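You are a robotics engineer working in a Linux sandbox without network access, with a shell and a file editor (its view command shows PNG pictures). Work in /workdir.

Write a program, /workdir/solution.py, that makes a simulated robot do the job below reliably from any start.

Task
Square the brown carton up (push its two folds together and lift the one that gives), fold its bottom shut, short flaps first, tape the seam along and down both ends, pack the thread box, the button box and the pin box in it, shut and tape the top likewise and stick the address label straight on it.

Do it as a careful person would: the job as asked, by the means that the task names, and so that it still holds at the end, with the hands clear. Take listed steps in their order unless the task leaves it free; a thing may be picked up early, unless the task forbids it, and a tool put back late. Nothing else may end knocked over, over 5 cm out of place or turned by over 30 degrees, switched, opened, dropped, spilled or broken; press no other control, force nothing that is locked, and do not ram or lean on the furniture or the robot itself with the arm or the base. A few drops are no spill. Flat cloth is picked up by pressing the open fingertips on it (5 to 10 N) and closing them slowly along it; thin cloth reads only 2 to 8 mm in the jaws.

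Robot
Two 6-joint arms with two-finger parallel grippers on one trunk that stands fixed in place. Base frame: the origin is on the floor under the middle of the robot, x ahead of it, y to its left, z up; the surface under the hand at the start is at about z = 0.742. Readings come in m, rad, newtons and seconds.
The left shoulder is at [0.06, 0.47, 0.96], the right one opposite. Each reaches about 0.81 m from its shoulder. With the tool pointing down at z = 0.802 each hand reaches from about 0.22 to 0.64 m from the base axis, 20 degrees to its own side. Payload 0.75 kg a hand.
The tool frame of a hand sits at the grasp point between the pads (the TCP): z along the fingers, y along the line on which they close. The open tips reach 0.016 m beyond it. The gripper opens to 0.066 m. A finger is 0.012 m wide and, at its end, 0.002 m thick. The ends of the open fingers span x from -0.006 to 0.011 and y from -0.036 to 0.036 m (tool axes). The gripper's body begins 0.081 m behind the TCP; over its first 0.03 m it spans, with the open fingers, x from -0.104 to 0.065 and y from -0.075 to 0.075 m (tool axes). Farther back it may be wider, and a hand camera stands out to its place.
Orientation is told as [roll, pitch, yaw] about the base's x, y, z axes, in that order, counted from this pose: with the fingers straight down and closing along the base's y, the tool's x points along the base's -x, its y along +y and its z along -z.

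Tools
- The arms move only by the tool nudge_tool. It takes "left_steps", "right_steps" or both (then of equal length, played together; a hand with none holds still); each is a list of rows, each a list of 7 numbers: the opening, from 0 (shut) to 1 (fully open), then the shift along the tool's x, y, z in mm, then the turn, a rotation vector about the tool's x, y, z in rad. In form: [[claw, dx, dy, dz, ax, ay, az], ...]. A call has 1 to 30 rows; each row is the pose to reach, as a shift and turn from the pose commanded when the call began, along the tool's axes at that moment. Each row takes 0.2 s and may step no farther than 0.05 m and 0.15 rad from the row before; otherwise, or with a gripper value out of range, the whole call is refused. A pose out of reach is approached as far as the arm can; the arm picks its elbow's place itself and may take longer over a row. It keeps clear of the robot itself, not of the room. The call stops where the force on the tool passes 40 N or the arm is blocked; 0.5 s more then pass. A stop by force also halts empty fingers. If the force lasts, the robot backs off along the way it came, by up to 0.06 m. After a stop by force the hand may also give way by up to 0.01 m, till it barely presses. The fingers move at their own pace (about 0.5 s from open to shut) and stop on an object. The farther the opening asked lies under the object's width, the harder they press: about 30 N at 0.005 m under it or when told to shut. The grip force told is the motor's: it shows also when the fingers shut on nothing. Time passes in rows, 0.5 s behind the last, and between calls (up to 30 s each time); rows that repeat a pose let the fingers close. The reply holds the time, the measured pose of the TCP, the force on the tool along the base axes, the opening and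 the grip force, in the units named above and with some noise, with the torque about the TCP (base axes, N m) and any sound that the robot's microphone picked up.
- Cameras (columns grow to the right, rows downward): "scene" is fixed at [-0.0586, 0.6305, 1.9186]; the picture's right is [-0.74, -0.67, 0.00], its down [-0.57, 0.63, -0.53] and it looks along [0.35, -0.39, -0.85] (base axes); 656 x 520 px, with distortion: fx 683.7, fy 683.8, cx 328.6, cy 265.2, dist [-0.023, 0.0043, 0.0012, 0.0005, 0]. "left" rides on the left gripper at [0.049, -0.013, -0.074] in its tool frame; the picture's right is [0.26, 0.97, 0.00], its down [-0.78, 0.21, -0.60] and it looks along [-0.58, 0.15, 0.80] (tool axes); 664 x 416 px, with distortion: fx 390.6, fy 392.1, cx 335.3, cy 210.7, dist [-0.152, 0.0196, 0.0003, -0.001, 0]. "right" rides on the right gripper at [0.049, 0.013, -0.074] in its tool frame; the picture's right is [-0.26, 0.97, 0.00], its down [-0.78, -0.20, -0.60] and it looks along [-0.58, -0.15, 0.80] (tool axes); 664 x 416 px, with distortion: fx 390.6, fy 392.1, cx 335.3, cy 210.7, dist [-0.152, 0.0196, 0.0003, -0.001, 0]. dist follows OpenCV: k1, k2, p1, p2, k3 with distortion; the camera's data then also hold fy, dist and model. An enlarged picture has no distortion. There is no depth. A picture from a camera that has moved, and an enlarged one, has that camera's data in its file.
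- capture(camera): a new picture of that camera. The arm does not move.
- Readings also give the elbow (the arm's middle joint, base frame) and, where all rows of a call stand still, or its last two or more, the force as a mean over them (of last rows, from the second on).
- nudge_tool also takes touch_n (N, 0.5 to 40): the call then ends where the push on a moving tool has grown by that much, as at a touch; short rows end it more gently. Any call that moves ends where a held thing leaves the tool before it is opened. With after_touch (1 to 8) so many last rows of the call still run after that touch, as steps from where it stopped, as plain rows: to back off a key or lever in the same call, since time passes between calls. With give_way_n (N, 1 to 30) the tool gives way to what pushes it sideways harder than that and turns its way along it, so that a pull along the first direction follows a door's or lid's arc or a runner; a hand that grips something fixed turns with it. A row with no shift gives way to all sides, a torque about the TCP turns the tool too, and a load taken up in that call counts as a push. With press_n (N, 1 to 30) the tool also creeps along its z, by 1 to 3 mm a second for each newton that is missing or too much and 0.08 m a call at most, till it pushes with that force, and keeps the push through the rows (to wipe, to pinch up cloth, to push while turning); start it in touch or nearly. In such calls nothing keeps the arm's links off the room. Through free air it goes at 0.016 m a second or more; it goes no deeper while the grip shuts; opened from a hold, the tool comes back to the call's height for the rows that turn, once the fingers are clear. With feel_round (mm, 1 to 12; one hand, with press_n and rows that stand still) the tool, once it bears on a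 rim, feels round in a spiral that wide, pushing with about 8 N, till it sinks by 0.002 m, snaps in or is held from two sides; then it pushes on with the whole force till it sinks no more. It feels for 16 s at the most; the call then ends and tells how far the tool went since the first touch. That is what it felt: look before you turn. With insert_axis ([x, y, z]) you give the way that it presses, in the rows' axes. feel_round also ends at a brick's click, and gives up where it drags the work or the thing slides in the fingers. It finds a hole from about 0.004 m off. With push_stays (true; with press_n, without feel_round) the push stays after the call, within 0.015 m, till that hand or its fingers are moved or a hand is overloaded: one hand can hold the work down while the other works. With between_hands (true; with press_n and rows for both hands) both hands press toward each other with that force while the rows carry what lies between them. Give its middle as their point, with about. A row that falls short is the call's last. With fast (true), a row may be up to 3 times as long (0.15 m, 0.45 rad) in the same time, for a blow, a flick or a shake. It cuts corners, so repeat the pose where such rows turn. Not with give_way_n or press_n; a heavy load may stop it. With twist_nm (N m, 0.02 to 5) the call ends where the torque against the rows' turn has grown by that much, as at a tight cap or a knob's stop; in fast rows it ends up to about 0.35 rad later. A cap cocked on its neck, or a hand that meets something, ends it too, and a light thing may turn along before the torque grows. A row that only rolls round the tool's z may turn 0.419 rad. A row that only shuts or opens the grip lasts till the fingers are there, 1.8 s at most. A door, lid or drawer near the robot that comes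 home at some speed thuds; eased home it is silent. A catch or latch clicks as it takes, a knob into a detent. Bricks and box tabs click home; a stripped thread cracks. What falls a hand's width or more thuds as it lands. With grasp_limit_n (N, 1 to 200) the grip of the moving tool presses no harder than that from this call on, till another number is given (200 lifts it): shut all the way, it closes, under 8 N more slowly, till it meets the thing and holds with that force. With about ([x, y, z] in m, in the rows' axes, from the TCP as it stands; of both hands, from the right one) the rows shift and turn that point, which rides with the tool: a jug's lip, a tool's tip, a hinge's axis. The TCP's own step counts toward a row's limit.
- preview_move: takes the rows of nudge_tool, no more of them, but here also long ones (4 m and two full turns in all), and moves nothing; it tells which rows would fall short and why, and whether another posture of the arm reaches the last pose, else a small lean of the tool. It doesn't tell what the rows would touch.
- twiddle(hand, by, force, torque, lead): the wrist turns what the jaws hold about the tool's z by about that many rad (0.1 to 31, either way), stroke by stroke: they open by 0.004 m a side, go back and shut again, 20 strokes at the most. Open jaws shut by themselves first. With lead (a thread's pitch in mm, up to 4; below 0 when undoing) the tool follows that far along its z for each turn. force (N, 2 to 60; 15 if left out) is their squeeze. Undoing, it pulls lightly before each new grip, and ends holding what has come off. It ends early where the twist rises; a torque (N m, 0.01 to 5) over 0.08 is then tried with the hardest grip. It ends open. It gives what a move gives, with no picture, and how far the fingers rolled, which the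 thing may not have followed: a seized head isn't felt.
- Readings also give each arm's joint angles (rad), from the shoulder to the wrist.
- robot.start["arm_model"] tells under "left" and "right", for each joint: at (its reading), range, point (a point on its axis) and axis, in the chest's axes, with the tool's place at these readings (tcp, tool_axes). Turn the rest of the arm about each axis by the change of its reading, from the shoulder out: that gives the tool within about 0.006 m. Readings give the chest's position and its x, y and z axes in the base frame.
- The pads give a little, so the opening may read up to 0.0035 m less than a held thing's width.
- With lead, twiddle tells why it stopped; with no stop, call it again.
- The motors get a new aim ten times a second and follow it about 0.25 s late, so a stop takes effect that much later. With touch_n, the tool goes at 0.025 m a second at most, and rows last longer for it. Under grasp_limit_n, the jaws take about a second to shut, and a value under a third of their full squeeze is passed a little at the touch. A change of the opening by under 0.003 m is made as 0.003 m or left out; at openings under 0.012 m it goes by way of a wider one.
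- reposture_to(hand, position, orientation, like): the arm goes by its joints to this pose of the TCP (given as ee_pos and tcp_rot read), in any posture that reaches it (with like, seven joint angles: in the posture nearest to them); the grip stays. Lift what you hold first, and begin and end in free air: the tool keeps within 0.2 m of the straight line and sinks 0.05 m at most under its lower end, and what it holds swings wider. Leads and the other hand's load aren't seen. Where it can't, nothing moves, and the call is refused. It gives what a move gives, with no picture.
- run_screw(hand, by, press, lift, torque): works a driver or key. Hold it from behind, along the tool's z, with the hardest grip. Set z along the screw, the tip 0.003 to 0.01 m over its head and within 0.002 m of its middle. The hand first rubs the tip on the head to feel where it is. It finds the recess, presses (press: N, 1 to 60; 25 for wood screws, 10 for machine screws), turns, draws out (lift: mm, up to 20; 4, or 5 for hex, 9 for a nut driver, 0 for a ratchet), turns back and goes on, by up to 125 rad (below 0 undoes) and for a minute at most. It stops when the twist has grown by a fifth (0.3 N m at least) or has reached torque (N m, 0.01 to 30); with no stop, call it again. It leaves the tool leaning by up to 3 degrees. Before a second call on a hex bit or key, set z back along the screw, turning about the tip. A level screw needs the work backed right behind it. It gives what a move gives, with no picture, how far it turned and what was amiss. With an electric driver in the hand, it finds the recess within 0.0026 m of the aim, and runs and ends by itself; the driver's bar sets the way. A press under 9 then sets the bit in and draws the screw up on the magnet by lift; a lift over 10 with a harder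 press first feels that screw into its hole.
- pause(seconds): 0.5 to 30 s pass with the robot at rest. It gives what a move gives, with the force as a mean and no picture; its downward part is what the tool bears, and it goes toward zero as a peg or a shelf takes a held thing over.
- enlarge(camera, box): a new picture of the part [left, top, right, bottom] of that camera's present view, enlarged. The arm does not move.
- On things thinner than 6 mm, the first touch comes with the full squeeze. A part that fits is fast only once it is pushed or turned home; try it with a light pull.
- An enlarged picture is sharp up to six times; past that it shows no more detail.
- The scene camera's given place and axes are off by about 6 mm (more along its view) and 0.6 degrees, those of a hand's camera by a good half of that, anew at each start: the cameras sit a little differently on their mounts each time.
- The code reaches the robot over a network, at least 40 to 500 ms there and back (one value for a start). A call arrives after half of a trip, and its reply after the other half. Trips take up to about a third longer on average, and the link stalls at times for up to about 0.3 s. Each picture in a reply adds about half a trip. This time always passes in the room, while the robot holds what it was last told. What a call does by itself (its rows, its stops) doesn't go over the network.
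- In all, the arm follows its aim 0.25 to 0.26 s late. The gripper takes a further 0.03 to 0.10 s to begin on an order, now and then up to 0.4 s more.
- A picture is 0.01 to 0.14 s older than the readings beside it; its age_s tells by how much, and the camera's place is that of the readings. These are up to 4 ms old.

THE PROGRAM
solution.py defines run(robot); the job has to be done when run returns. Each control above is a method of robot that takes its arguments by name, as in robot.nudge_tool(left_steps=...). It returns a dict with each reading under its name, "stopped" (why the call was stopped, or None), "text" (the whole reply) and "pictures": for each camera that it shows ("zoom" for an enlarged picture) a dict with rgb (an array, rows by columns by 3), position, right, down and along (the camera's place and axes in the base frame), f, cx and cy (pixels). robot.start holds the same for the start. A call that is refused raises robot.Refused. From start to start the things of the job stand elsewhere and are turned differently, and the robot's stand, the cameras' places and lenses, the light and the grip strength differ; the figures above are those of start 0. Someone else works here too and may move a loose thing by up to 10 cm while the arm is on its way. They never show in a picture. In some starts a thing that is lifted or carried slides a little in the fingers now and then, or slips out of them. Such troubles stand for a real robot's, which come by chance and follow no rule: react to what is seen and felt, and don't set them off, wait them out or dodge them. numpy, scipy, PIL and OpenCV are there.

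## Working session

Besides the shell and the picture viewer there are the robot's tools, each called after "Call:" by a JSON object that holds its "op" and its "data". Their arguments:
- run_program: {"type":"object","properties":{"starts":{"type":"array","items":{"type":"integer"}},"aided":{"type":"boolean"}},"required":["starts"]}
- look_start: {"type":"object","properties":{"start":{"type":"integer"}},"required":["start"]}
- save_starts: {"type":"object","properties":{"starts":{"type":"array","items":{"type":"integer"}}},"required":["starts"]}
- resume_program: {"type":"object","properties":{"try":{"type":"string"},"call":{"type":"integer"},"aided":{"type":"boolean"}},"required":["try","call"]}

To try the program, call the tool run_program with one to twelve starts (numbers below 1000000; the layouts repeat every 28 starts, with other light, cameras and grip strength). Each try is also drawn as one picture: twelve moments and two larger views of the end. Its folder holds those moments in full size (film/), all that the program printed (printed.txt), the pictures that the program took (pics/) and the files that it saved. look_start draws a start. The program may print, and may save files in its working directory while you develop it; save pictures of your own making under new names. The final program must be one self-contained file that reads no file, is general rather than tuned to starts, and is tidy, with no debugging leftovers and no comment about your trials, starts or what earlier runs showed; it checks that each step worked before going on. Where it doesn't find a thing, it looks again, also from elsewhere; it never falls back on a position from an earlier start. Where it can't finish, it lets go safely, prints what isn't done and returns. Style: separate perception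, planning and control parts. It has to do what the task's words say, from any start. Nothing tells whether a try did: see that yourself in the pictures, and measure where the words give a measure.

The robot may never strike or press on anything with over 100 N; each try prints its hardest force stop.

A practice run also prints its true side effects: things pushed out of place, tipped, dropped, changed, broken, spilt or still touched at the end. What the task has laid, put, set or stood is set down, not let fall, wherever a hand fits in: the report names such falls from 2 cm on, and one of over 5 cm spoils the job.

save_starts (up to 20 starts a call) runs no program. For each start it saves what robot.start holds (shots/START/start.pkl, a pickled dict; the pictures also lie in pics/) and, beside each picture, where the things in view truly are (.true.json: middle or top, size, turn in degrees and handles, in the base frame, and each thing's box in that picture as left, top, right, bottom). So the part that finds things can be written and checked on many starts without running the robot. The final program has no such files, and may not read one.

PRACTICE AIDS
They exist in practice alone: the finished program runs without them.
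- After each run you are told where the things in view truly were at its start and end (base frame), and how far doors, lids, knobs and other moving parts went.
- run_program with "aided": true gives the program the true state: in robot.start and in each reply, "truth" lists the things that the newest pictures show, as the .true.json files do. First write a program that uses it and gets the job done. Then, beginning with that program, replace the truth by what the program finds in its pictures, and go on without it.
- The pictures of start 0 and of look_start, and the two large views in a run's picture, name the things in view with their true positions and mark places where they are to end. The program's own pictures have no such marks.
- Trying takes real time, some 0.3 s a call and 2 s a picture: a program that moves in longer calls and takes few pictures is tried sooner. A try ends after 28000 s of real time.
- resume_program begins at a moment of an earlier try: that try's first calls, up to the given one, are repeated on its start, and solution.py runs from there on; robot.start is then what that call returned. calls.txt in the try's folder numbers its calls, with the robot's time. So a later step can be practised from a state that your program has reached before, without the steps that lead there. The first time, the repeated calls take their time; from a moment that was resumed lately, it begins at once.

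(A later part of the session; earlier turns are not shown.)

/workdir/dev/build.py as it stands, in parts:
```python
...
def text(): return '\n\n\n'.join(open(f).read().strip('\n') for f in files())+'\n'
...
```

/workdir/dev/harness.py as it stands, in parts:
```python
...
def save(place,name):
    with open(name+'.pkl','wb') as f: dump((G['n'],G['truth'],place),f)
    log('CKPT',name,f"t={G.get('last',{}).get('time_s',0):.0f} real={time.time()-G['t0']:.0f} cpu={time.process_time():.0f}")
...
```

Call:
{"op": "run_program", "data": {"starts": [190,191,193,194,195,197,198,203,209,212,214,215]}}

```text
start 190: the program ran to its end; ended at 1211 s after 613 calls; force stops 0; side effects: none; picture: runs/117_start190/film.png
truly, at the start (base frame, m): thread box middle [0.33, 0.35, 0.757], turned -16.0 degrees; brown carton inside top [0.348, 0.085, 0.815], turned -84.0 degrees; button box middle [0.612, 0.26, 0.756], turned -163.0 degrees; pin box middle [0.462, 0.355, 0.753], turned -94.0 degrees; address label middle [0.331, -0.282, 0.815], turned -104.0 degrees; brown carton back bottom flap middle [0.321, -0.059, 0.753], turned to 0.0 degrees (shut 90.0, open 0.0); brown carton right bottom flap middle [0.328, -0.088, 0.746], turned to -0.0 degrees (shut 90.0, open 0.0); brown carton back wall middle [0.404, -0.05, 0.753], turned to 178.0 degrees (shut 90.0, open 0.0); brown carton front bottom flap middle [0.306, 0.081, 0.744], turned to 0.0 degrees (shut 90.0, open 0.0); brown carton left bottom flap middle [0.307, 0.111, 0.75], turned to 0.0 degrees (shut 90.0, open 0.0); brown carton left top flap middle [0.466, 0.127, 0.75], turned to 0.0 degrees (shut 90.0, open 0.0); brown carton left wall middle [0.387, 0.119, 0.75], turned to 2.0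 degrees (shut 90.0, open 0.0); brown carton back top flap middle [0.487, -0.041, 0.753], turned to 0.0 degrees (shut 90.0, open 0.0); brown carton front top flap middle [0.473, 0.098, 0.744], turned to 0.0 degrees (shut 90.0, open 0.0); label feeder middle [0.363, -0.29, 0.777], turned -104.0 degrees
truly, at the end (base frame, m): brown carton middle [0.434, 0.037, 0.792], turned -15.0 degrees; address label middle [0.426, -0.002, 0.842], turned -106.0 degrees; label feeder middle [0.363, -0.29, 0.777], turned -104.0 degrees; blue tape gun middle [0.552, -0.305, 0.769], turned 96.0 degrees; brown carton back wall middle [0.394, -0.101, 0.792], turned to 89.6 degrees (shut 90.0, open 0.0); brown carton back top flap middle [0.404, -0.067, 0.84], turned to 90.1 degrees (shut 90.0, open 0.0)
truly, parts that move: brown carton back bottom flap turns from 90 (shut) to 0 (open) degrees: 0 at the start, -1.5 to 90.3 on the way, 90 at the end; brown carton right bottom flap turns from 90 (shut) to 0 (open) degrees: -0 at the start, -0 to 148 on the way, 89.7 at the end; brown carton back wall turns from 90 (shut) to 0 (open) degrees: 178 at the start, 45 to 178 on the way, 89.6 at the end; brown carton front bottom flap turns from 90 (shut) to 0 (open) degrees: 0 at the start, -0.8 to 90.3 on the way, 90 at the end; brown carton left bottom flap turns from 90 (shut) to 0 (open) degrees: 0 at the start, 0 to 144.3 on the way, 89.7 at the end; brown carton left top flap turns from 90 (shut) to 0 (open) degrees: 0 at the start, -1 to 139.7 on the way, 90 at the end; brown carton left wall turns from 90 (shut) to 0 (open) degrees: 2 at the start, 2 to 135 on the way, 90.4 at the end; brown carton back top flap turns from 90 (shut) to 0 (open) degrees: 0 at the start, -1.8 to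 90.3 on the way, 90.1 at the end
The carton is packed, taped and labelled.

start 191: the program ran to its end; ended at 1415 s after 596 calls; force stops 0; side effects: none; picture: runs/117_start191/film.png
truly, at the start (base frame, m): brown carton middle [0.413, 0.07, 0.744], turned -90.0 degrees; thread box middle [0.345, 0.25, 0.757], turned -3.0 degrees; brown carton inside top [0.371, 0.07, 0.815], turned -90.0 degrees; button box middle [0.473, 0.345, 0.756], turned 122.0 degrees; pin box middle [0.373, 0.343, 0.753], turned -129.0 degrees; address label middle [0.343, -0.29, 0.815], turned -90.0 degrees; brown carton back bottom flap middle [0.329, -0.07, 0.753], turned to 0.0 degrees (shut 90.0, open 0.0); brown carton back wall middle [0.413, -0.07, 0.753], turned to 178.0 degrees (shut 90.0, open 0.0); brown carton back top flap middle [0.497, -0.07, 0.753], turned to 0.0 degrees (shut 90.0, open 0.0); brown carton front bottom flap middle [0.329, 0.07, 0.744], turned to 0.0 degrees (shut 90.0, open 0.0); brown carton left bottom flap middle [0.333, 0.1, 0.75], turned to 0.0 degrees (shut 90.0, open 0.0); label feeder middle [0.376, -0.29, 0.777], turned -90.0 degrees; brown carton left wall middle [0.413, 0.1, 0.75], turned to 2.0 degrees (shut 90.0, open 0.0); brown carton front top flap middle [0.497, 0.07, 0.744], turned to 0.0 degrees (shut 90.0, open 0.0); brown carton left top flap middle [0.493, 0.1, 0.75], turned to 0.0 degrees (shut 90.0, open 0.0); blue tape gun middle [0.552, -0.356, 0.769], turned 93.0 degrees
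truly, at the end (base frame, m): brown carton middle [0.437, 0.002, 0.792], turned -26.0 degrees; address label middle [0.425, -0.037, 0.842], turned -116.0 degrees; label feeder middle [0.376, -0.29, 0.777], turned -90.0 degrees; blue tape gun middle [0.555, -0.356, 0.769], turned 93.0 degrees; brown carton back wall middle [0.375, -0.128, 0.792], turned to 90.3 degrees (shut 90.0, open 0.0); brown carton back top flap middle [0.391, -0.096, 0.84], turned to 90.2 degrees (shut 90.0, open 0.0); brown carton right top flap middle [0.466, -0.092, 0.836], turned to 90.0 degrees (shut 90.0, open 0.0)
truly, parts that move: brown carton back bottom flap turns from 90 (shut) to 0 (open) degrees: 0 at the start, -1 to 90.3 on the way, 90 at the end; brown carton back wall turns from 90 (shut) to 0 (open) degrees: 178 at the start, 45 to 178 on the way, 90.3 at the end; brown carton back top flap turns from 90 (shut) to 0 (open) degrees: 0 at the start, -0.6 to 90.3 on the way, 90.2 at the end; brown carton front bottom flap turns from 90 (shut) to 0 (open) degrees: 0 at the start, -0.7 to 90.3 on the way, 90 at the end; brown carton left bottom flap turns from 90 (shut) to 0 (open) degrees: 0 at the start, 0 to 144.3 on the way, 89.7 at the end; brown carton left wall turns from 90 (shut) to 0 (open) degrees: 2 at the start, 2 to 135 on the way, 89.7 at the end; brown carton front top flap turns from 90 (shut) to 0 (open) degrees: 0 at the start, -0.3 to 90.3 on the way, 90.3 at the end; brown carton left top flap turns from 90 (shut) to 0 (open) degrees: 0 at the start, -0.1 to 139.7 on the way, 90 at the end
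The carton is packed, taped and labelled.

start 193: the program ran to its end; ended at 1328 s after 638 calls; force stops 0; side effects: none; picture: runs/117_start193/film.png
truly, at the start (base frame, m): brown carton middle [0.46, 0.026, 0.744], turned -95.0 degrees; thread box middle [0.394, 0.351, 0.757], turned -7.0 degrees; brown carton inside top [0.418, 0.03, 0.815], turned -95.0 degrees; button box middle [0.602, 0.256, 0.756], turned -153.0 degrees; pin box middle [0.465, 0.248, 0.753], turned -164.0 degrees; address label middle [0.366, -0.317, 0.815], turned -74.0 degrees; brown carton back bottom flap middle [0.365, -0.106, 0.753], turned to 0.0 degrees (shut 90.0, open 0.0); brown carton back wall middle [0.448, -0.113, 0.753], turned to 178.0 degrees (shut 90.0, open 0.0); brown carton front bottom flap middle [0.376, 0.033, 0.744], turned to 0.0 degrees (shut 90.0, open 0.0); brown carton left bottom flap middle [0.382, 0.063, 0.75], turned to 0.0 degrees (shut 90.0, open 0.0); label feeder middle [0.398, -0.308, 0.777], turned -74.0 degrees; brown carton back top flap middle [0.532, -0.12, 0.753], turned to 0.0 degrees (shut 90.0, open 0.0); brown carton left wall middle [0.462, 0.056, 0.75], turned to 2.0 degrees (shut 90.0, open 0.0); brown carton front top flap middle [0.543, 0.019, 0.744], turned to 0.0 degrees (shut 90.0, open 0.0); brown carton left top flap middle [0.542, 0.05, 0.75], turned to 0.0 degrees (shut 90.0, open 0.0); blue tape gun middle [0.593, -0.394, 0.769], turned 72.0 degrees
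truly, at the end (base frame, m): brown carton middle [0.497, -0.022, 0.792], turned -29.0 degrees; address label middle [0.483, -0.06, 0.842], turned -119.0 degrees; label feeder middle [0.398, -0.308, 0.777], turned -74.0 degrees; blue tape gun middle [0.604, -0.39, 0.769], turned 71.0 degrees; brown carton back wall middle [0.429, -0.149, 0.792], turned to 90.5 degrees (shut 90.0, open 0.0); brown carton back top flap middle [0.446, -0.118, 0.84], turned to 90.2 degrees (shut 90.0, open 0.0); brown carton right top flap middle [0.521, -0.117, 0.836], turned to 90.0 degrees (shut 90.0, open 0.0)
truly, parts that move: brown carton back bottom flap turns from 90 (shut) to 0 (open) degrees: 0 at the start, 0 to 90.3 on the way, 90 at the end; brown carton back wall turns from 90 (shut) to 0 (open) degrees: 178 at the start, 45 to 178 on the way, 90.5 at the end; brown carton front bottom flap turns from 90 (shut) to 0 (open) degrees: 0 at the start, 0 to 90.3 on the way, 90 at the end; brown carton left bottom flap turns from 90 (shut) to 0 (open) degrees: 0 at the start, 0 to 144.6 on the way, 89.8 at the end; brown carton back top flap turns from 90 (shut) to 0 (open) degrees: 0 at the start, -4.6 to 90.3 on the way, 90.2 at the end; brown carton left wall turns from 90 (shut) to 0 (open) degrees: 2 at the start, 2 to 135 on the way, 89.5 at the end; brown carton front top flap turns from 90 (shut) to 0 (open) degrees: 0 at the start, -1.9 to 90.3 on the way, 90.3 at the end; brown carton left top flap turns from 90 (shut) to 0 (open) degrees: 0 at the start, -4.1 to 139.6 on the way, 90 at the end
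The carton is packed, taped and labelled.

start 194: the program ran to its end; ended at 1210 s after 610 calls; force stops 0; side effects: none; picture: runs/117_start194/film.png
truly, at the start (base frame, m): brown carton middle [0.439, 0.053, 0.744], turned -75.0 degrees; thread box middle [0.347, 0.295, 0.757], turned 9.0 degrees; brown carton inside top [0.398, 0.042, 0.815], turned -75.0 degrees; button box middle [0.552, 0.342, 0.756], turned 33.0 degrees; pin box middle [0.47, 0.237, 0.753], turned -168.0 degrees; address label middle [0.322, -0.307, 0.815], turned -102.0 degrees; brown carton back bottom flap middle [0.394, -0.104, 0.753], turned to 0.0 degrees (shut 90.0, open 0.0); brown carton front bottom flap middle [0.358, 0.031, 0.744], turned to 0.0 degrees (shut 90.0, open 0.0); brown carton left bottom flap middle [0.354, 0.061, 0.75], turned to 0.0 degrees (shut 90.0, open 0.0); brown carton back wall middle [0.475, -0.082, 0.753], turned to 178.0 degrees (shut 90.0, open 0.0); brown carton left wall middle [0.431, 0.082, 0.75], turned to 2.0 degrees (shut 90.0, open 0.0); brown carton back top flap middle [0.556, -0.061, 0.753], turned to 0.0 degrees (shut 90.0, open 0.0); label feeder middle [0.354, -0.314, 0.777], turned -102.0 degrees; brown carton front top flap middle [0.52, 0.074, 0.744], turned to 0.0 degrees (shut 90.0, open 0.0); brown carton left top flap middle [0.508, 0.103, 0.75], turned to 0.0 degrees (shut 90.0, open 0.0); blue tape gun middle [0.541, -0.384, 0.769], turned 76.0 degrees
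truly, at the end (base frame, m): brown carton middle [0.435, -0.002, 0.792], turned -25.0 degrees; address label middle [0.421, -0.038, 0.842], turned -115.0 degrees; label feeder middle [0.354, -0.314, 0.777], turned -102.0 degrees; blue tape gun middle [0.544, -0.376, 0.769], turned 78.0 degrees; brown carton back wall middle [0.376, -0.133, 0.792], turned to 90.6 degrees (shut 90.0, open 0.0); brown carton back top flap middle [0.391, -0.101, 0.84], turned to 90.2 degrees (shut 90.0, open 0.0); brown carton right top flap middle [0.465, -0.096, 0.836], turned to 90.0 degrees (shut 90.0, open 0.0)
truly, parts that move: brown carton back bottom flap turns from 90 (shut) to 0 (open) degrees: 0 at the start, 0 to 90.3 on the way, 90 at the end; brown carton front bottom flap turns from 90 (shut) to 0 (open) degrees: 0 at the start, 0 to 90.3 on the way, 90 at the end; brown carton left bottom flap turns from 90 (shut) to 0 (open) degrees: 0 at the start, 0 to 143.6 on the way, 89.7 at the end; brown carton back wall turns from 90 (shut) to 0 (open) degrees: 178 at the start, 45 to 178 on the way, 90.6 at the end; brown carton left wall turns from 90 (shut) to 0 (open) degrees: 2 at the start, 2 to 135 on the way, 89.4 at the end; brown carton back top flap turns from 90 (shut) to 0 (open) degrees: 0 at the start, -6 to 90.3 on the way, 90.2 at the end; brown carton front top flap turns from 90 (shut) to 0 (open) degrees: 0 at the start, -1.9 to 90.3 on the way, 90.3 at the end; brown carton left top flap turns from 90 (shut) to 0 (open) degrees: 0 at the start, -0.7 to 139.7 on the way, 90 at the end
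Trying again, as a hand was held up.
The carton is packed, taped and labelled.

start 195: the program ran to its end; ended at 1252 s after 603 calls; force stops 0; side effects: none; picture: runs/117_start195/film.png
truly, at the start (base frame, m): brown carton middle [0.377, 0.118, 0.744], turned 8.0 degrees; thread box middle [0.443, 0.399, 0.757], turned -102.0 degrees; brown carton inside top [0.383, 0.076, 0.815], turned 8.0 degrees; button box middle [0.544, 0.399, 0.756], turned -161.0 degrees; pin box middle [0.294, 0.445, 0.753], turned -80.0 degrees; address label middle [0.357, -0.252, 0.815], turned -82.0 degrees; brown carton left bottom flap middle [0.358, 0.034, 0.75], turned to 0.0 degrees (shut 90.0, open 0.0); brown carton left wall middle [0.347, 0.113, 0.75], turned to 2.0 degrees (shut 90.0, open 0.0); brown carton front bottom flap middle [0.388, 0.034, 0.744], turned to 0.0 degrees (shut 90.0, open 0.0); brown carton left top flap middle [0.336, 0.193, 0.75], turned to 0.0 degrees (shut 90.0, open 0.0); brown carton front top flap middle [0.366, 0.201, 0.744], turned to 0.0 degrees (shut 90.0, open 0.0); brown carton back top flap middle [0.504, 0.22, 0.753], turned to 0.0 degrees (shut 90.0, open 0.0); brown carton back bottom flap middle [0.527, 0.054, 0.753], turned to 0.0 degrees (shut 90.0, open 0.0); brown carton back wall middle [0.516, 0.137, 0.753], turned to 178.0 degrees (shut 90.0, open 0.0); label feeder middle [0.39, -0.247, 0.777], turned -82.0 degrees; brown carton right bottom flap middle [0.556, 0.062, 0.746], turned to -0.0 degrees (shut 90.0, open 0.0)
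truly, at the end (base frame, m): brown carton middle [0.43, 0.032, 0.792], turned -16.0 degrees; address label middle [0.424, -0.009, 0.842], turned -107.0 degrees; label feeder middle [0.39, -0.247, 0.777], turned -82.0 degrees
truly, parts that move: brown carton left bottom flap turns from 90 (shut) to 0 (open) degrees: 0 at the start, 0 to 144.2 on the way, 89.7 at the end; brown carton left wall turns from 90 (shut) to 0 (open) degrees: 2 at the start, 2 to 135 on the way, 90.8 at the end; brown carton front bottom flap turns from 90 (shut) to 0 (open) degrees: 0 at the start, -0.1 to 90.4 on the way, 90 at the end; brown carton left top flap turns from 90 (shut) to 0 (open) degrees: 0 at the start, -0.4 to 139.9 on the way, 90 at the end; brown carton front top flap turns from 90 (shut) to 0 (open) degrees: 0 at the start, 0 to 90.3 on the way, 90.3 at the end; brown carton back top flap turns from 90 (shut) to 0 (open) degrees: 0 at the start, -1.8 to 90.3 on the way, 90.2 at the end; brown carton back bottom flap turns from 90 (shut) to 0 (open) degrees: 0 at the start, 0 to 90.3 on the way, 90 at the end; brown carton back wall turns from 90 (shut) to 0 (open) degrees: 178 at the start, 45 to 178 on the way, 89.2 at the end
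The carton is packed, taped and labelled.

start 197: the program ran to its end; ended at 1316 s after 668 calls; force stops 0; side effects: none; picture: runs/117_start197/film.png
truly, at the start (base frame, m): brown carton middle [0.384, 0.123, 0.744], turned -104.0 degrees; thread box middle [0.326, 0.539, 0.757], turned 128.0 degrees; brown carton inside top [0.343, 0.133, 0.815], turned -104.0 degrees; button box middle [0.416, 0.38, 0.756], turned -155.0 degrees; pin box middle [0.549, 0.357, 0.753], turned -104.0 degrees; address label middle [0.345, -0.204, 0.815], turned -103.0 degrees; brown carton back bottom flap middle [0.27, 0.007, 0.753], turned to 0.0 degrees (shut 90.0, open 0.0); brown carton back wall middle [0.351, -0.013, 0.753], turned to 178.0 degrees (shut 90.0, open 0.0); brown carton front bottom flap middle [0.303, 0.143, 0.744], turned to 0.0 degrees (shut 90.0, open 0.0); brown carton back top flap middle [0.433, -0.033, 0.753], turned to 0.0 degrees (shut 90.0, open 0.0); brown carton left bottom flap middle [0.314, 0.171, 0.75], turned to 0.0 degrees (shut 90.0, open 0.0); brown carton left wall middle [0.391, 0.152, 0.75], turned to 2.0 degrees (shut 90.0, open 0.0); brown carton front top flap middle [0.466, 0.103, 0.744], turned to 0.0 degrees (shut 90.0, open 0.0); brown carton left top flap middle [0.469, 0.133, 0.75], turned to 0.0 degrees (shut 90.0, open 0.0); label feeder middle [0.377, -0.211, 0.777], turned -103.0 degrees; blue tape gun middle [0.557, -0.272, 0.769], turned 83.0 degrees
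truly, at the end (base frame, m): brown carton middle [0.437, 0.04, 0.792], turned -17.0 degrees; address label middle [0.427, 0.003, 0.842], turned -109.0 degrees; label feeder middle [0.377, -0.211, 0.777], turned -103.0 degrees; blue tape gun middle [0.565, -0.263, 0.769], turned 81.0 degrees; brown carton back wall middle [0.394, -0.097, 0.792], turned to 90.1 degrees (shut 90.0, open 0.0)
truly, parts that move: brown carton back bottom flap turns from 90 (shut) to 0 (open) degrees: 0 at the start, -0.9 to 90.3 on the way, 90 at the end; brown carton back wall turns from 90 (shut) to 0 (open) degrees: 178 at the start, 45 to 178 on the way, 90.1 at the end; brown carton front bottom flap turns from 90 (shut) to 0 (open) degrees: 0 at the start, -0.3 to 90.3 on the way, 90 at the end; brown carton back top flap turns from 90 (shut) to 0 (open) degrees: 0 at the start, -1.2 to 90.3 on the way, 90.2 at the end; brown carton left bottom flap turns from 90 (shut) to 0 (open) degrees: 0 at the start, 0 to 143.9 on the way, 89.7 at the end; brown carton left wall turns from 90 (shut) to 0 (open) degrees: 2 at the start, 2 to 135 on the way, 89.9 at the end; brown carton front top flap turns from 90 (shut) to 0 (open) degrees: 0 at the start, 0 to 90.3 on the way, 90.3 at the end; brown carton left top flap turns from 90 (shut) to 0 (open) degrees: 0 at the start, -0.7 to 139.8 on the way, 90 at the end
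Trying again, as the tape gun has slipped out of the fingers.
The carton is packed, taped and labelled.

start 198: the program ran to its end; ended at 1396 s after 666 calls; force stops 0; side effects: none; picture: runs/117_start198/film.png
truly, at the start (base frame, m): brown carton middle [0.421, 0.041, 0.744], turned -80.0 degrees; thread box middle [0.337, 0.316, 0.757], turned -84.0 degrees; brown carton inside top [0.38, 0.034, 0.815], turned -80.0 degrees; button box middle [0.55, 0.295, 0.756], turned 119.0 degrees; pin box middle [0.445, 0.33, 0.753], turned -145.0 degrees; address label middle [0.318, -0.278, 0.815], turned -110.0 degrees; brown carton back bottom flap middle [0.363, -0.111, 0.753], turned to 0.0 degrees (shut 90.0, open 0.0); brown carton back wall middle [0.445, -0.097, 0.753], turned to 178.0 degrees (shut 90.0, open 0.0); brown carton front bottom flap middle [0.339, 0.026, 0.744], turned to 0.0 degrees (shut 90.0, open 0.0); brown carton left bottom flap middle [0.337, 0.057, 0.75], turned to 0.0 degrees (shut 90.0, open 0.0); brown carton left wall middle [0.416, 0.07, 0.75], turned to 2.0 degrees (shut 90.0, open 0.0); brown carton back top flap middle [0.528, -0.083, 0.753], turned to 0.0 degrees (shut 90.0, open 0.0); label feeder middle [0.349, -0.289, 0.777], turned -110.0 degrees; brown carton front top flap middle [0.504, 0.055, 0.744], turned to 0.0 degrees (shut 90.0, open 0.0); brown carton left top flap middle [0.495, 0.084, 0.75], turned to 0.0 degrees (shut 90.0, open 0.0); blue tape gun middle [0.59, -0.372, 0.769], turned 73.0 degrees
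truly, at the end (base frame, m): brown carton middle [0.435, -0.002, 0.792], turned -26.0 degrees; address label middle [0.422, -0.038, 0.842], turned -117.0 degrees; label feeder middle [0.349, -0.289, 0.777], turned -110.0 degrees; blue tape gun middle [0.621, -0.469, 0.769], turned 69.0 degrees; brown carton back wall middle [0.372, -0.131, 0.792], turned to 90.2 degrees (shut 90.0, open 0.0); brown carton back top flap middle [0.388, -0.099, 0.84], turned to 90.2 degrees (shut 90.0, open 0.0); brown carton right top flap middle [0.463, -0.095, 0.836], turned to 90.0 degrees (shut 90.0, open 0.0)
truly, parts that move: brown carton back bottom flap turns from 90 (shut) to 0 (open) degrees: 0 at the start, 0 to 90.3 on the way, 90 at the end; brown carton back wall turns from 90 (shut) to 0 (open) degrees: 178 at the start, 45 to 178 on the way, 90.2 at the end; brown carton front bottom flap turns from 90 (shut) to 0 (open) degrees: 0 at the start, 0 to 90.4 on the way, 90 at the end; brown carton left bottom flap turns from 90 (shut) to 0 (open) degrees: 0 at the start, 0 to 144.4 on the way, 89.7 at the end; brown carton left wall turns from 90 (shut) to 0 (open) degrees: 2 at the start, 2 to 135 on the way, 89.8 at the end; brown carton back top flap turns from 90 (shut) to 0 (open) degrees: 0 at the start, -0.2 to 90.3 on the way, 90.2 at the end; brown carton front top flap turns from 90 (shut) to 0 (open) degrees: 0 at the start, -0.1 to 90.3 on the way, 90.3 at the end; brown carton left top flap turns from 90 (shut) to 0 (open) degrees: 0 at the start, -0.4 to 139.7 on the way, 90 at the end
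Trying again, as stopped in row 1 (left hand): the held thing left the tool; the commanded pose is now the measured one.
Trying again, as the tape gun has slipped out of the fingers.
The carton is packed, taped and labelled.

start 203: the program ran to its end; ended at 1409 s after 635 calls; force stops 0; side effects: none; picture: runs/117_start203/film.png
truly, at the start (base frame, m): brown carton middle [0.465, 0.109, 0.744], turned -94.0 degrees; thread box middle [0.414, 0.337, 0.757], turned 65.0 degrees; brown carton inside top [0.423, 0.111, 0.815], turned -94.0 degrees; button box middle [0.624, 0.407, 0.756], turned 104.0 degrees; pin box middle [0.517, 0.317, 0.753], turned -51.0 degrees; address label middle [0.455, -0.252, 0.815], turned -69.0 degrees; brown carton back bottom flap middle [0.372, -0.026, 0.753], turned to 0.0 degrees (shut 90.0, open 0.0); brown carton back wall middle [0.456, -0.031, 0.753], turned to 178.0 degrees (shut 90.0, open 0.0); brown carton front bottom flap middle [0.381, 0.114, 0.744], turned to 0.0 degrees (shut 90.0, open 0.0); brown carton back top flap middle [0.54, -0.036, 0.753], turned to 0.0 degrees (shut 90.0, open 0.0); brown carton left bottom flap middle [0.387, 0.144, 0.75], turned to 0.0 degrees (shut 90.0, open 0.0); label feeder middle [0.486, -0.24, 0.777], turned -69.0 degrees; brown carton left wall middle [0.467, 0.139, 0.75], turned to 2.0 degrees (shut 90.0, open 0.0); brown carton front top flap middle [0.549, 0.103, 0.744], turned to 0.0 degrees (shut 90.0, open 0.0); brown carton left top flap middle [0.547, 0.133, 0.75], turned to 0.0 degrees (shut 90.0, open 0.0)
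truly, at the end (base frame, m): brown carton middle [0.503, 0.016, 0.792], turned -22.0 degrees; address label middle [0.493, -0.02, 0.842], turned -113.0 degrees; label feeder middle [0.486, -0.24, 0.777], turned -69.0 degrees; brown carton back wall middle [0.45, -0.117, 0.792], turned to 90.8 degrees (shut 90.0, open 0.0); brown carton back top flap middle [0.464, -0.084, 0.84], turned to 90.2 degrees (shut 90.0, open 0.0)
truly, parts that move: brown carton back bottom flap turns from 90 (shut) to 0 (open) degrees: 0 at the start, 0 to 90.3 on the way, 90 at the end; brown carton back wall turns from 90 (shut) to 0 (open) degrees: 178 at the start, 45 to 178 on the way, 90.8 at the end; brown carton front bottom flap turns from 90 (shut) to 0 (open) degrees: 0 at the start, 0 to 90.3 on the way, 90 at the end; brown carton back top flap turns from 90 (shut) to 0 (open) degrees: 0 at the start, -4.4 to 90.3 on the way, 90.2 at the end; brown carton left bottom flap turns from 90 (shut) to 0 (open) degrees: 0 at the start, -0.1 to 144 on the way, 89.8 at the end; brown carton left wall turns from 90 (shut) to 0 (open) degrees: 2 at the start, 2 to 135 on the way, 89.2 at the end; brown carton front top flap turns from 90 (shut) to 0 (open) degrees: 0 at the start, -0.5 to 90.3 on the way, 90.3 at the end; brown carton left top flap turns from 90 (shut) to 0 (open) degrees: 0 at the start, -1.7 to 139.6 on the way, 90 at the end
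The carton is packed, taped and labelled.

start 209: the program ran to its end; ended at 1627 s after 753 calls; force stops 0; side effects: none; picture: runs/117_start209/film.png
truly, at the start (base frame, m): brown carton middle [0.397, 0.148, 0.744], turned 2.0 degrees; thread box middle [0.38, 0.367, 0.757], turned -45.0 degrees; brown carton inside top [0.398, 0.106, 0.815], turned 2.0 degrees; button box middle [0.61, 0.355, 0.756], turned -111.0 degrees; pin box middle [0.405, 0.516, 0.753], turned 100.0 degrees; address label middle [0.338, -0.191, 0.815], turned -117.0 degrees; brown carton left bottom flap middle [0.369, 0.067, 0.75], turned to 0.0 degrees (shut 90.0, open 0.0); brown carton front bottom flap middle [0.399, 0.064, 0.744], turned to 0.0 degrees (shut 90.0, open 0.0); brown carton left wall middle [0.367, 0.147, 0.75], turned to 2.0 degrees (shut 90.0, open 0.0); brown carton left top flap middle [0.364, 0.227, 0.75], turned to 0.0 degrees (shut 90.0, open 0.0); label feeder middle [0.368, -0.206, 0.777], turned -117.0 degrees; brown carton front top flap middle [0.394, 0.232, 0.744], turned to 0.0 degrees (shut 90.0, open 0.0); brown carton back bottom flap middle [0.539, 0.068, 0.753], turned to 0.0 degrees (shut 90.0, open 0.0); brown carton back wall middle [0.536, 0.152, 0.753], turned to 178.0 degrees (shut 90.0, open 0.0); brown carton back top flap middle [0.534, 0.236, 0.753], turned to 0.0 degrees (shut 90.0, open 0.0); brown carton right top flap middle [0.564, 0.233, 0.746], turned to -0.0 degrees (shut 90.0, open 0.0)
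truly, at the end (base frame, m): brown carton middle [0.431, 0.052, 0.792], turned -15.0 degrees; address label middle [0.426, 0.014, 0.842], turned -106.0 degrees; label feeder middle [0.368, -0.206, 0.777], turned -117.0 degrees; blue tape gun middle [0.558, -0.299, 0.769], turned 91.0 degrees; brown carton back wall middle [0.395, -0.087, 0.792], turned to 90.6 degrees (shut 90.0, open 0.0)
truly, parts that move: brown carton left bottom flap turns from 90 (shut) to 0 (open) degrees: 0 at the start, -1.3 to 144.2 on the way, 89.7 at the end; brown carton front bottom flap turns from 90 (shut) to 0 (open) degrees: 0 at the start, -0.1 to 90.2 on the way, 90 at the end; brown carton left wall turns from 90 (shut) to 0 (open) degrees: 2 at the start, 2 to 135 on the way, 89.4 at the end; brown carton left top flap turns from 90 (shut) to 0 (open) degrees: 0 at the start, 0 to 139.9 on the way, 90 at the end; brown carton front top flap turns from 90 (shut) to 0 (open) degrees: 0 at the start, -2.2 to 90.3 on the way, 90.3 at the end; brown carton back bottom flap turns from 90 (shut) to 0 (open) degrees: 0 at the start, 0 to 90.4 on the way, 90 at the end; brown carton back wall turns from 90 (shut) to 0 (open) degrees: 178 at the start, 45 to 178 on the way, 90.6 at the end; brown carton back top flap turns from 90 (shut) to 0 (open) degrees: 0 at the start, -7.4 to 90.3 on the way, 90.2 at the end
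Trying again, as stopped in row 3 (right hand): the arm was blocked; the commanded pose is now the measured one.
Trying again, as a hand was held up.
The carton is packed, taped and labelled.

start 212: the program ran to its end; ended at 1452 s after 631 calls; force stops 0; side effects: none; picture: runs/117_start212/film.png
truly, at the start (base frame, m): brown carton middle [0.432, 0.172, 0.744], turned -93.0 degrees; thread box middle [0.305, 0.376, 0.757], turned 69.0 degrees; brown carton inside top [0.39, 0.174, 0.815], turned -93.0 degrees; button box middle [0.297, 0.492, 0.756], turned -89.0 degrees; pin box middle [0.434, 0.391, 0.753], turned -114.0 degrees; address label middle [0.347, -0.192, 0.815], turned -96.0 degrees; brown carton back bottom flap middle [0.342, 0.036, 0.753], turned to 0.0 degrees (shut 90.0, open 0.0); brown carton back wall middle [0.425, 0.033, 0.753], turned to 178.0 degrees (shut 90.0, open 0.0); brown carton front bottom flap middle [0.348, 0.176, 0.744], turned to 0.0 degrees (shut 90.0, open 0.0); brown carton left bottom flap middle [0.353, 0.206, 0.75], turned to 0.0 degrees (shut 90.0, open 0.0); label feeder middle [0.379, -0.195, 0.777], turned -96.0 degrees; brown carton back top flap middle [0.509, 0.029, 0.753], turned to 0.0 degrees (shut 90.0, open 0.0); brown carton left wall middle [0.433, 0.202, 0.75], turned to 2.0 degrees (shut 90.0, open 0.0); brown carton front top flap middle [0.515, 0.168, 0.744], turned to 0.0 degrees (shut 90.0, open 0.0); brown carton left top flap middle [0.513, 0.199, 0.75], turned to 0.0 degrees (shut 90.0, open 0.0); carton leaflet middle [0.694, 0.244, 0.873], turned -86.0 degrees
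truly, at the end (base frame, m): brown carton middle [0.434, 0.048, 0.792], turned -18.0 degrees; address label middle [0.429, 0.009, 0.843], turned -109.0 degrees; label feeder middle [0.38, -0.195, 0.777], turned -96.0 degrees; blue tape gun middle [0.586, -0.297, 0.769], turned 94.0 degrees; carton leaflet middle [0.694, 0.244, 0.873], turned -86.0 degrees; brown carton back wall middle [0.391, -0.089, 0.792], turned to 90.8 degrees (shut 90.0, open 0.0)
truly, parts that move: brown carton back bottom flap turns from 90 (shut) to 0 (open) degrees: 0 at the start, 0 to 90.3 on the way, 90 at the end; brown carton back wall turns from 90 (shut) to 0 (open) degrees: 178 at the start, 45 to 178 on the way, 90.8 at the end; brown carton front bottom flap turns from 90 (shut) to 0 (open) degrees: 0 at the start, 0 to 90.3 on the way, 90 at the end; brown carton left bottom flap turns from 90 (shut) to 0 (open) degrees: 0 at the start, 0 to 143.9 on the way, 89.7 at the end; brown carton back top flap turns from 90 (shut) to 0 (open) degrees: 0 at the start, -13.8 to 90.3 on the way, 90.2 at the end; brown carton left wall turns from 90 (shut) to 0 (open) degrees: 2 at the start, 2 to 135 on the way, 89.2 at the end; brown carton front top flap turns from 90 (shut) to 0 (open) degrees: 0 at the start, -1.3 to 90.3 on the way, 90.3 at the end; brown carton left top flap turns from 90 (shut) to 0 (open) degrees: 0 at the start, -1.5 to 139.8 on the way, 90 at the end
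Trying again, as a hand was held up.
The carton is packed, taped and labelled.

start 214: the program ran to its end; ended at 1161 s after 574 calls; force stops 0; side effects: none; picture: runs/117_start214/film.png
truly, at the start (base frame, m): brown carton middle [0.424, 0.084, 0.744], turned -54.0 degrees; thread box middle [0.512, 0.438, 0.757], turned 28.0 degrees; brown carton inside top [0.39, 0.059, 0.815], turned -54.0 degrees; button box middle [0.375, 0.289, 0.756], turned -117.0 degrees; pin box middle [0.375, 0.43, 0.753], turned 41.0 degrees; address label middle [0.31, -0.281, 0.815], turned -78.0 degrees; brown carton left bottom flap middle [0.342, 0.061, 0.75], turned to 0.0 degrees (shut 90.0, open 0.0); brown carton front bottom flap middle [0.356, 0.035, 0.744], turned to 0.0 degrees (shut 90.0, open 0.0); brown carton left top flap middle [0.471, 0.155, 0.75], turned to 0.0 degrees (shut 90.0, open 0.0); brown carton left wall middle [0.407, 0.108, 0.75], turned to 2.0 degrees (shut 90.0, open 0.0); brown carton back bottom flap middle [0.438, -0.079, 0.753], turned to 0.0 degrees (shut 90.0, open 0.0); brown carton front top flap middle [0.492, 0.133, 0.744], turned to 0.0 degrees (shut 90.0, open 0.0); brown carton right bottom flap middle [0.459, -0.101, 0.746], turned to -0.0 degrees (shut 90.0, open 0.0); brown carton back wall middle [0.506, -0.03, 0.753], turned to 178.0 degrees (shut 90.0, open 0.0); label feeder middle [0.343, -0.274, 0.777], turned -78.0 degrees; brown carton right wall middle [0.524, -0.054, 0.746], turned to 2.0 degrees (shut 90.0, open 0.0)
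truly, at the end (base frame, m): brown carton middle [0.432, 0.04, 0.792], turned -14.0 degrees; address label middle [0.428, 0.001, 0.842], turned -105.0 degrees; label feeder middle [0.343, -0.274, 0.777], turned -78.0 degrees; blue tape gun middle [0.563, -0.338, 0.769], turned 82.0 degrees; brown carton back wall middle [0.397, -0.099, 0.792], turned to 90.0 degrees (shut 90.0, open 0.0); brown carton back top flap middle [0.405, -0.064, 0.84], turned to 90.2 degrees (shut 90.0, open 0.0)
truly, parts that move: brown carton left bottom flap turns from 90 (shut) to 0 (open) degrees: 0 at the start, 0 to 144.3 on the way, 89.7 at the end; brown carton front bottom flap turns from 90 (shut) to 0 (open) degrees: 0 at the start, -1.1 to 90.4 on the way, 90 at the end; brown carton left top flap turns from 90 (shut) to 0 (open) degrees: 0 at the start, -0.5 to 139.9 on the way, 90 at the end; brown carton left wall turns from 90 (shut) to 0 (open) degrees: 2 at the start, 2 to 135 on the way, 90 at the end; brown carton back bottom flap turns from 90 (shut) to 0 (open) degrees: 0 at the start, -1.9 to 90.3 on the way, 90 at the end; brown carton front top flap turns from 90 (shut) to 0 (open) degrees: 0 at the start, -0.2 to 90.4 on the way, 90.3 at the end; brown carton right bottom flap turns from 90 (shut) to 0 (open) degrees: -0 at the start, -0 to 143.4 on the way, 89.7 at the end; brown carton back wall turns from 90 (shut) to 0 (open) degrees: 178 at the start, 45 to 178 on the way, 90 at the end
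The carton is packed, taped and labelled.

start 215: the program ran to its end; ended at 1316 s after 658 calls; force stops 0; side effects: none; picture: runs/117_start215/film.png
truly, at the start (base frame, m): brown carton middle [0.386, 0.088, 0.744], turned -95.0 degrees; thread box middle [0.511, 0.369, 0.757], turned -41.0 degrees; brown carton inside top [0.344, 0.092, 0.815], turned -95.0 degrees; button box middle [0.338, 0.32, 0.756], turned -120.0 degrees; pin box middle [0.307, 0.438, 0.753], turned 114.0 degrees; address label middle [0.319, -0.224, 0.815], turned -109.0 degrees; brown carton back bottom flap middle [0.29, -0.044, 0.753], turned to 0.0 degrees (shut 90.0, open 0.0); brown carton front bottom flap middle [0.302, 0.096, 0.744], turned to 0.0 degrees (shut 90.0, open 0.0); brown carton back wall middle [0.373, -0.051, 0.753], turned to 178.0 degrees (shut 90.0, open 0.0); brown carton left bottom flap middle [0.309, 0.125, 0.75], turned to 0.0 degrees (shut 90.0, open 0.0); brown carton left wall middle [0.388, 0.118, 0.75], turned to 2.0 degrees (shut 90.0, open 0.0); brown carton back top flap middle [0.457, -0.059, 0.753], turned to 0.0 degrees (shut 90.0, open 0.0); brown carton front top flap middle [0.469, 0.081, 0.744], turned to 0.0 degrees (shut 90.0, open 0.0); brown carton left top flap middle [0.468, 0.111, 0.75], turned to 0.0 degrees (shut 90.0, open 0.0); label feeder middle [0.35, -0.235, 0.777], turned -109.0 degrees
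truly, at the end (base frame, m): brown carton middle [0.433, 0.035, 0.792], turned -18.0 degrees; address label middle [0.423, -0.006, 0.842], turned -108.0 degrees; label feeder middle [0.35, -0.235, 0.777], turned -109.0 degrees; blue tape gun middle [0.58, -0.316, 0.769], turned 86.0 degrees; brown carton back wall middle [0.389, -0.102, 0.792], turned to 90.2 degrees (shut 90.0, open 0.0); brown carton back top flap middle [0.4, -0.068, 0.84], turned to 90.2 degrees (shut 90.0, open 0.0)
truly, parts that move: brown carton back bottom flap turns from 90 (shut) to 0 (open) degrees: 0 at the start, -0.9 to 90.4 on the way, 90 at the end; brown carton front bottom flap turns from 90 (shut) to 0 (open) degrees: 0 at the start, -0.3 to 90.3 on the way, 90 at the end; brown carton back wall turns from 90 (shut) to 0 (open) degrees: 178 at the start, 45 to 178 on the way, 90.2 at the end; brown carton left bottom flap turns from 90 (shut) to 0 (open) degrees: 0 at the start, 0 to 143.9 on the way, 89.7 at the end; brown carton left wall turns from 90 (shut) to 0 (open) degrees: 2 at the start, 2 to 135 on the way, 89.8 at the end; brown carton back top flap turns from 90 (shut) to 0 (open) degrees: 0 at the start, -0.6 to 90.3 on the way, 90.2 at the end; brown carton front top flap turns from 90 (shut) to 0 (open) degrees: 0 at the start, 0 to 90.4 on the way, 90.3 at the end; brown carton left top flap turns from 90 (shut) to 0 (open) degrees: 0 at the start, 0 to 139.7 on the way, 90 at the end
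Trying again, as stopped in row 3 (right hand): the arm was blocked; the commanded pose is now the measured one.
The carton is packed, taped and labelled.
```

```bash
cd /workdir; cmp solution.py bak/solution_117.py && cmp solution.py runs/117_start215/solution.py && echo same; python3 - <<'E'
import glob,json,numpy as np
from PIL import Image,ImageDraw
S=[190,191,193,194,195,197,198,203,209,212,214,215]
W=Image.new('RGB',(1600,1200))
for i,s in enumerate(S):
    fs=sorted(glob.glob(f'runs/117_start{s}/pics/*_zoom.png'),key=lambda f:int(f.split('/')[-1].split('_')[0]))
    best=None
    for f in fs[::-1][:8]:
        a=np.array(Image.open(f).convert('RGB')).astype(int); h,w,_=a.shape; c=a[h//3:2*h//3,w//3:2*w//3]
        brown=((c[...,0]>c[...,2]+35)&(c[...,0]>c[...,1]+15)).mean()
        if brown>0.2: best=f; break
    best=best or fs[-1]
    im=Image.open(best).convert('RGB'); im.thumbnail((400,400)); ImageDraw.Draw(im).text((4,4),f'{s} {best.split("/")[-1]}',fill='red'); W.paste(im,(400*(i%4),400*(i//4)))
W.save('view/end117.png')
E
```

```text
same
```

View /workdir/view/end117.png

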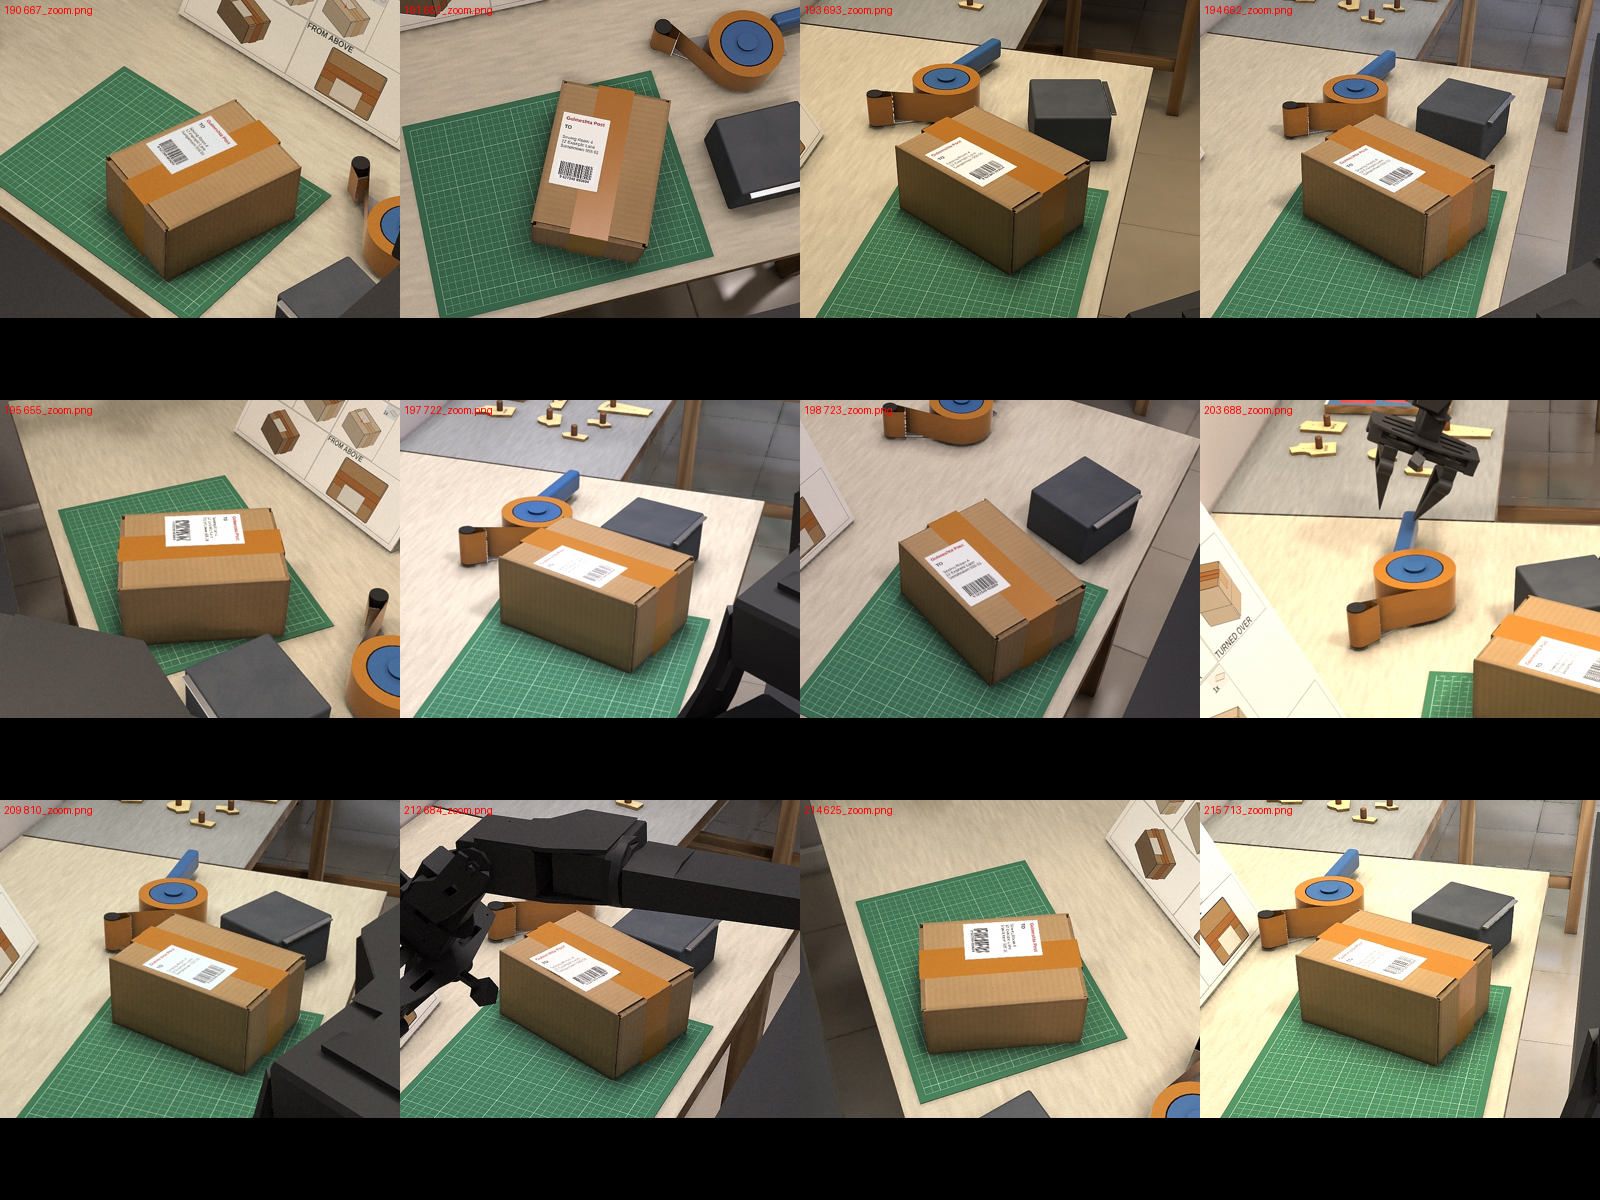

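View /workdir/runs/117_start198/film.png

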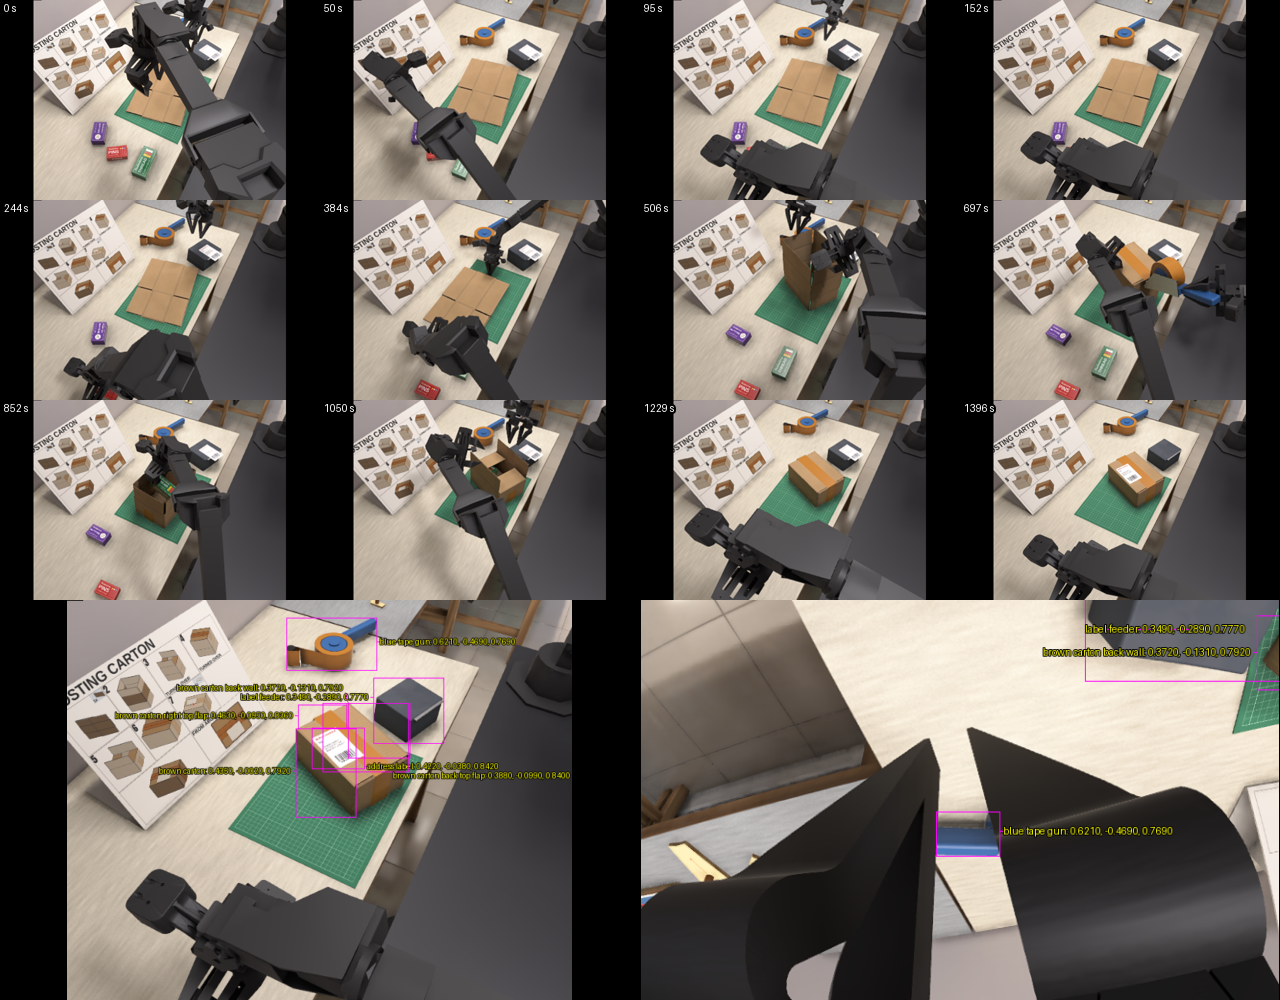

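```bash
cd /workdir && cmp solution.py bak/solution_117.py && echo "identical to tested build" && python3 -m py_compile solution.py && echo "compiles" && wc -l solution.py && grep -nE "open\(|pickle|np\.load|imread|imwrite|\"truth\"|'truth'" solution.py | head; grep -nE "^(import|from) " solution.py
```

```text
identical to tested build
compiles
3524 solution.py
2826:def prise_open(place, rises):
2864:        place.stiffness = prise_open(place, rises)
9:import itertools
10:from contextlib import suppress
11:from typing import NamedTuple
13:import cv2
14:import numpy as np
15:from scipy.spatial.transform import Rotation
```

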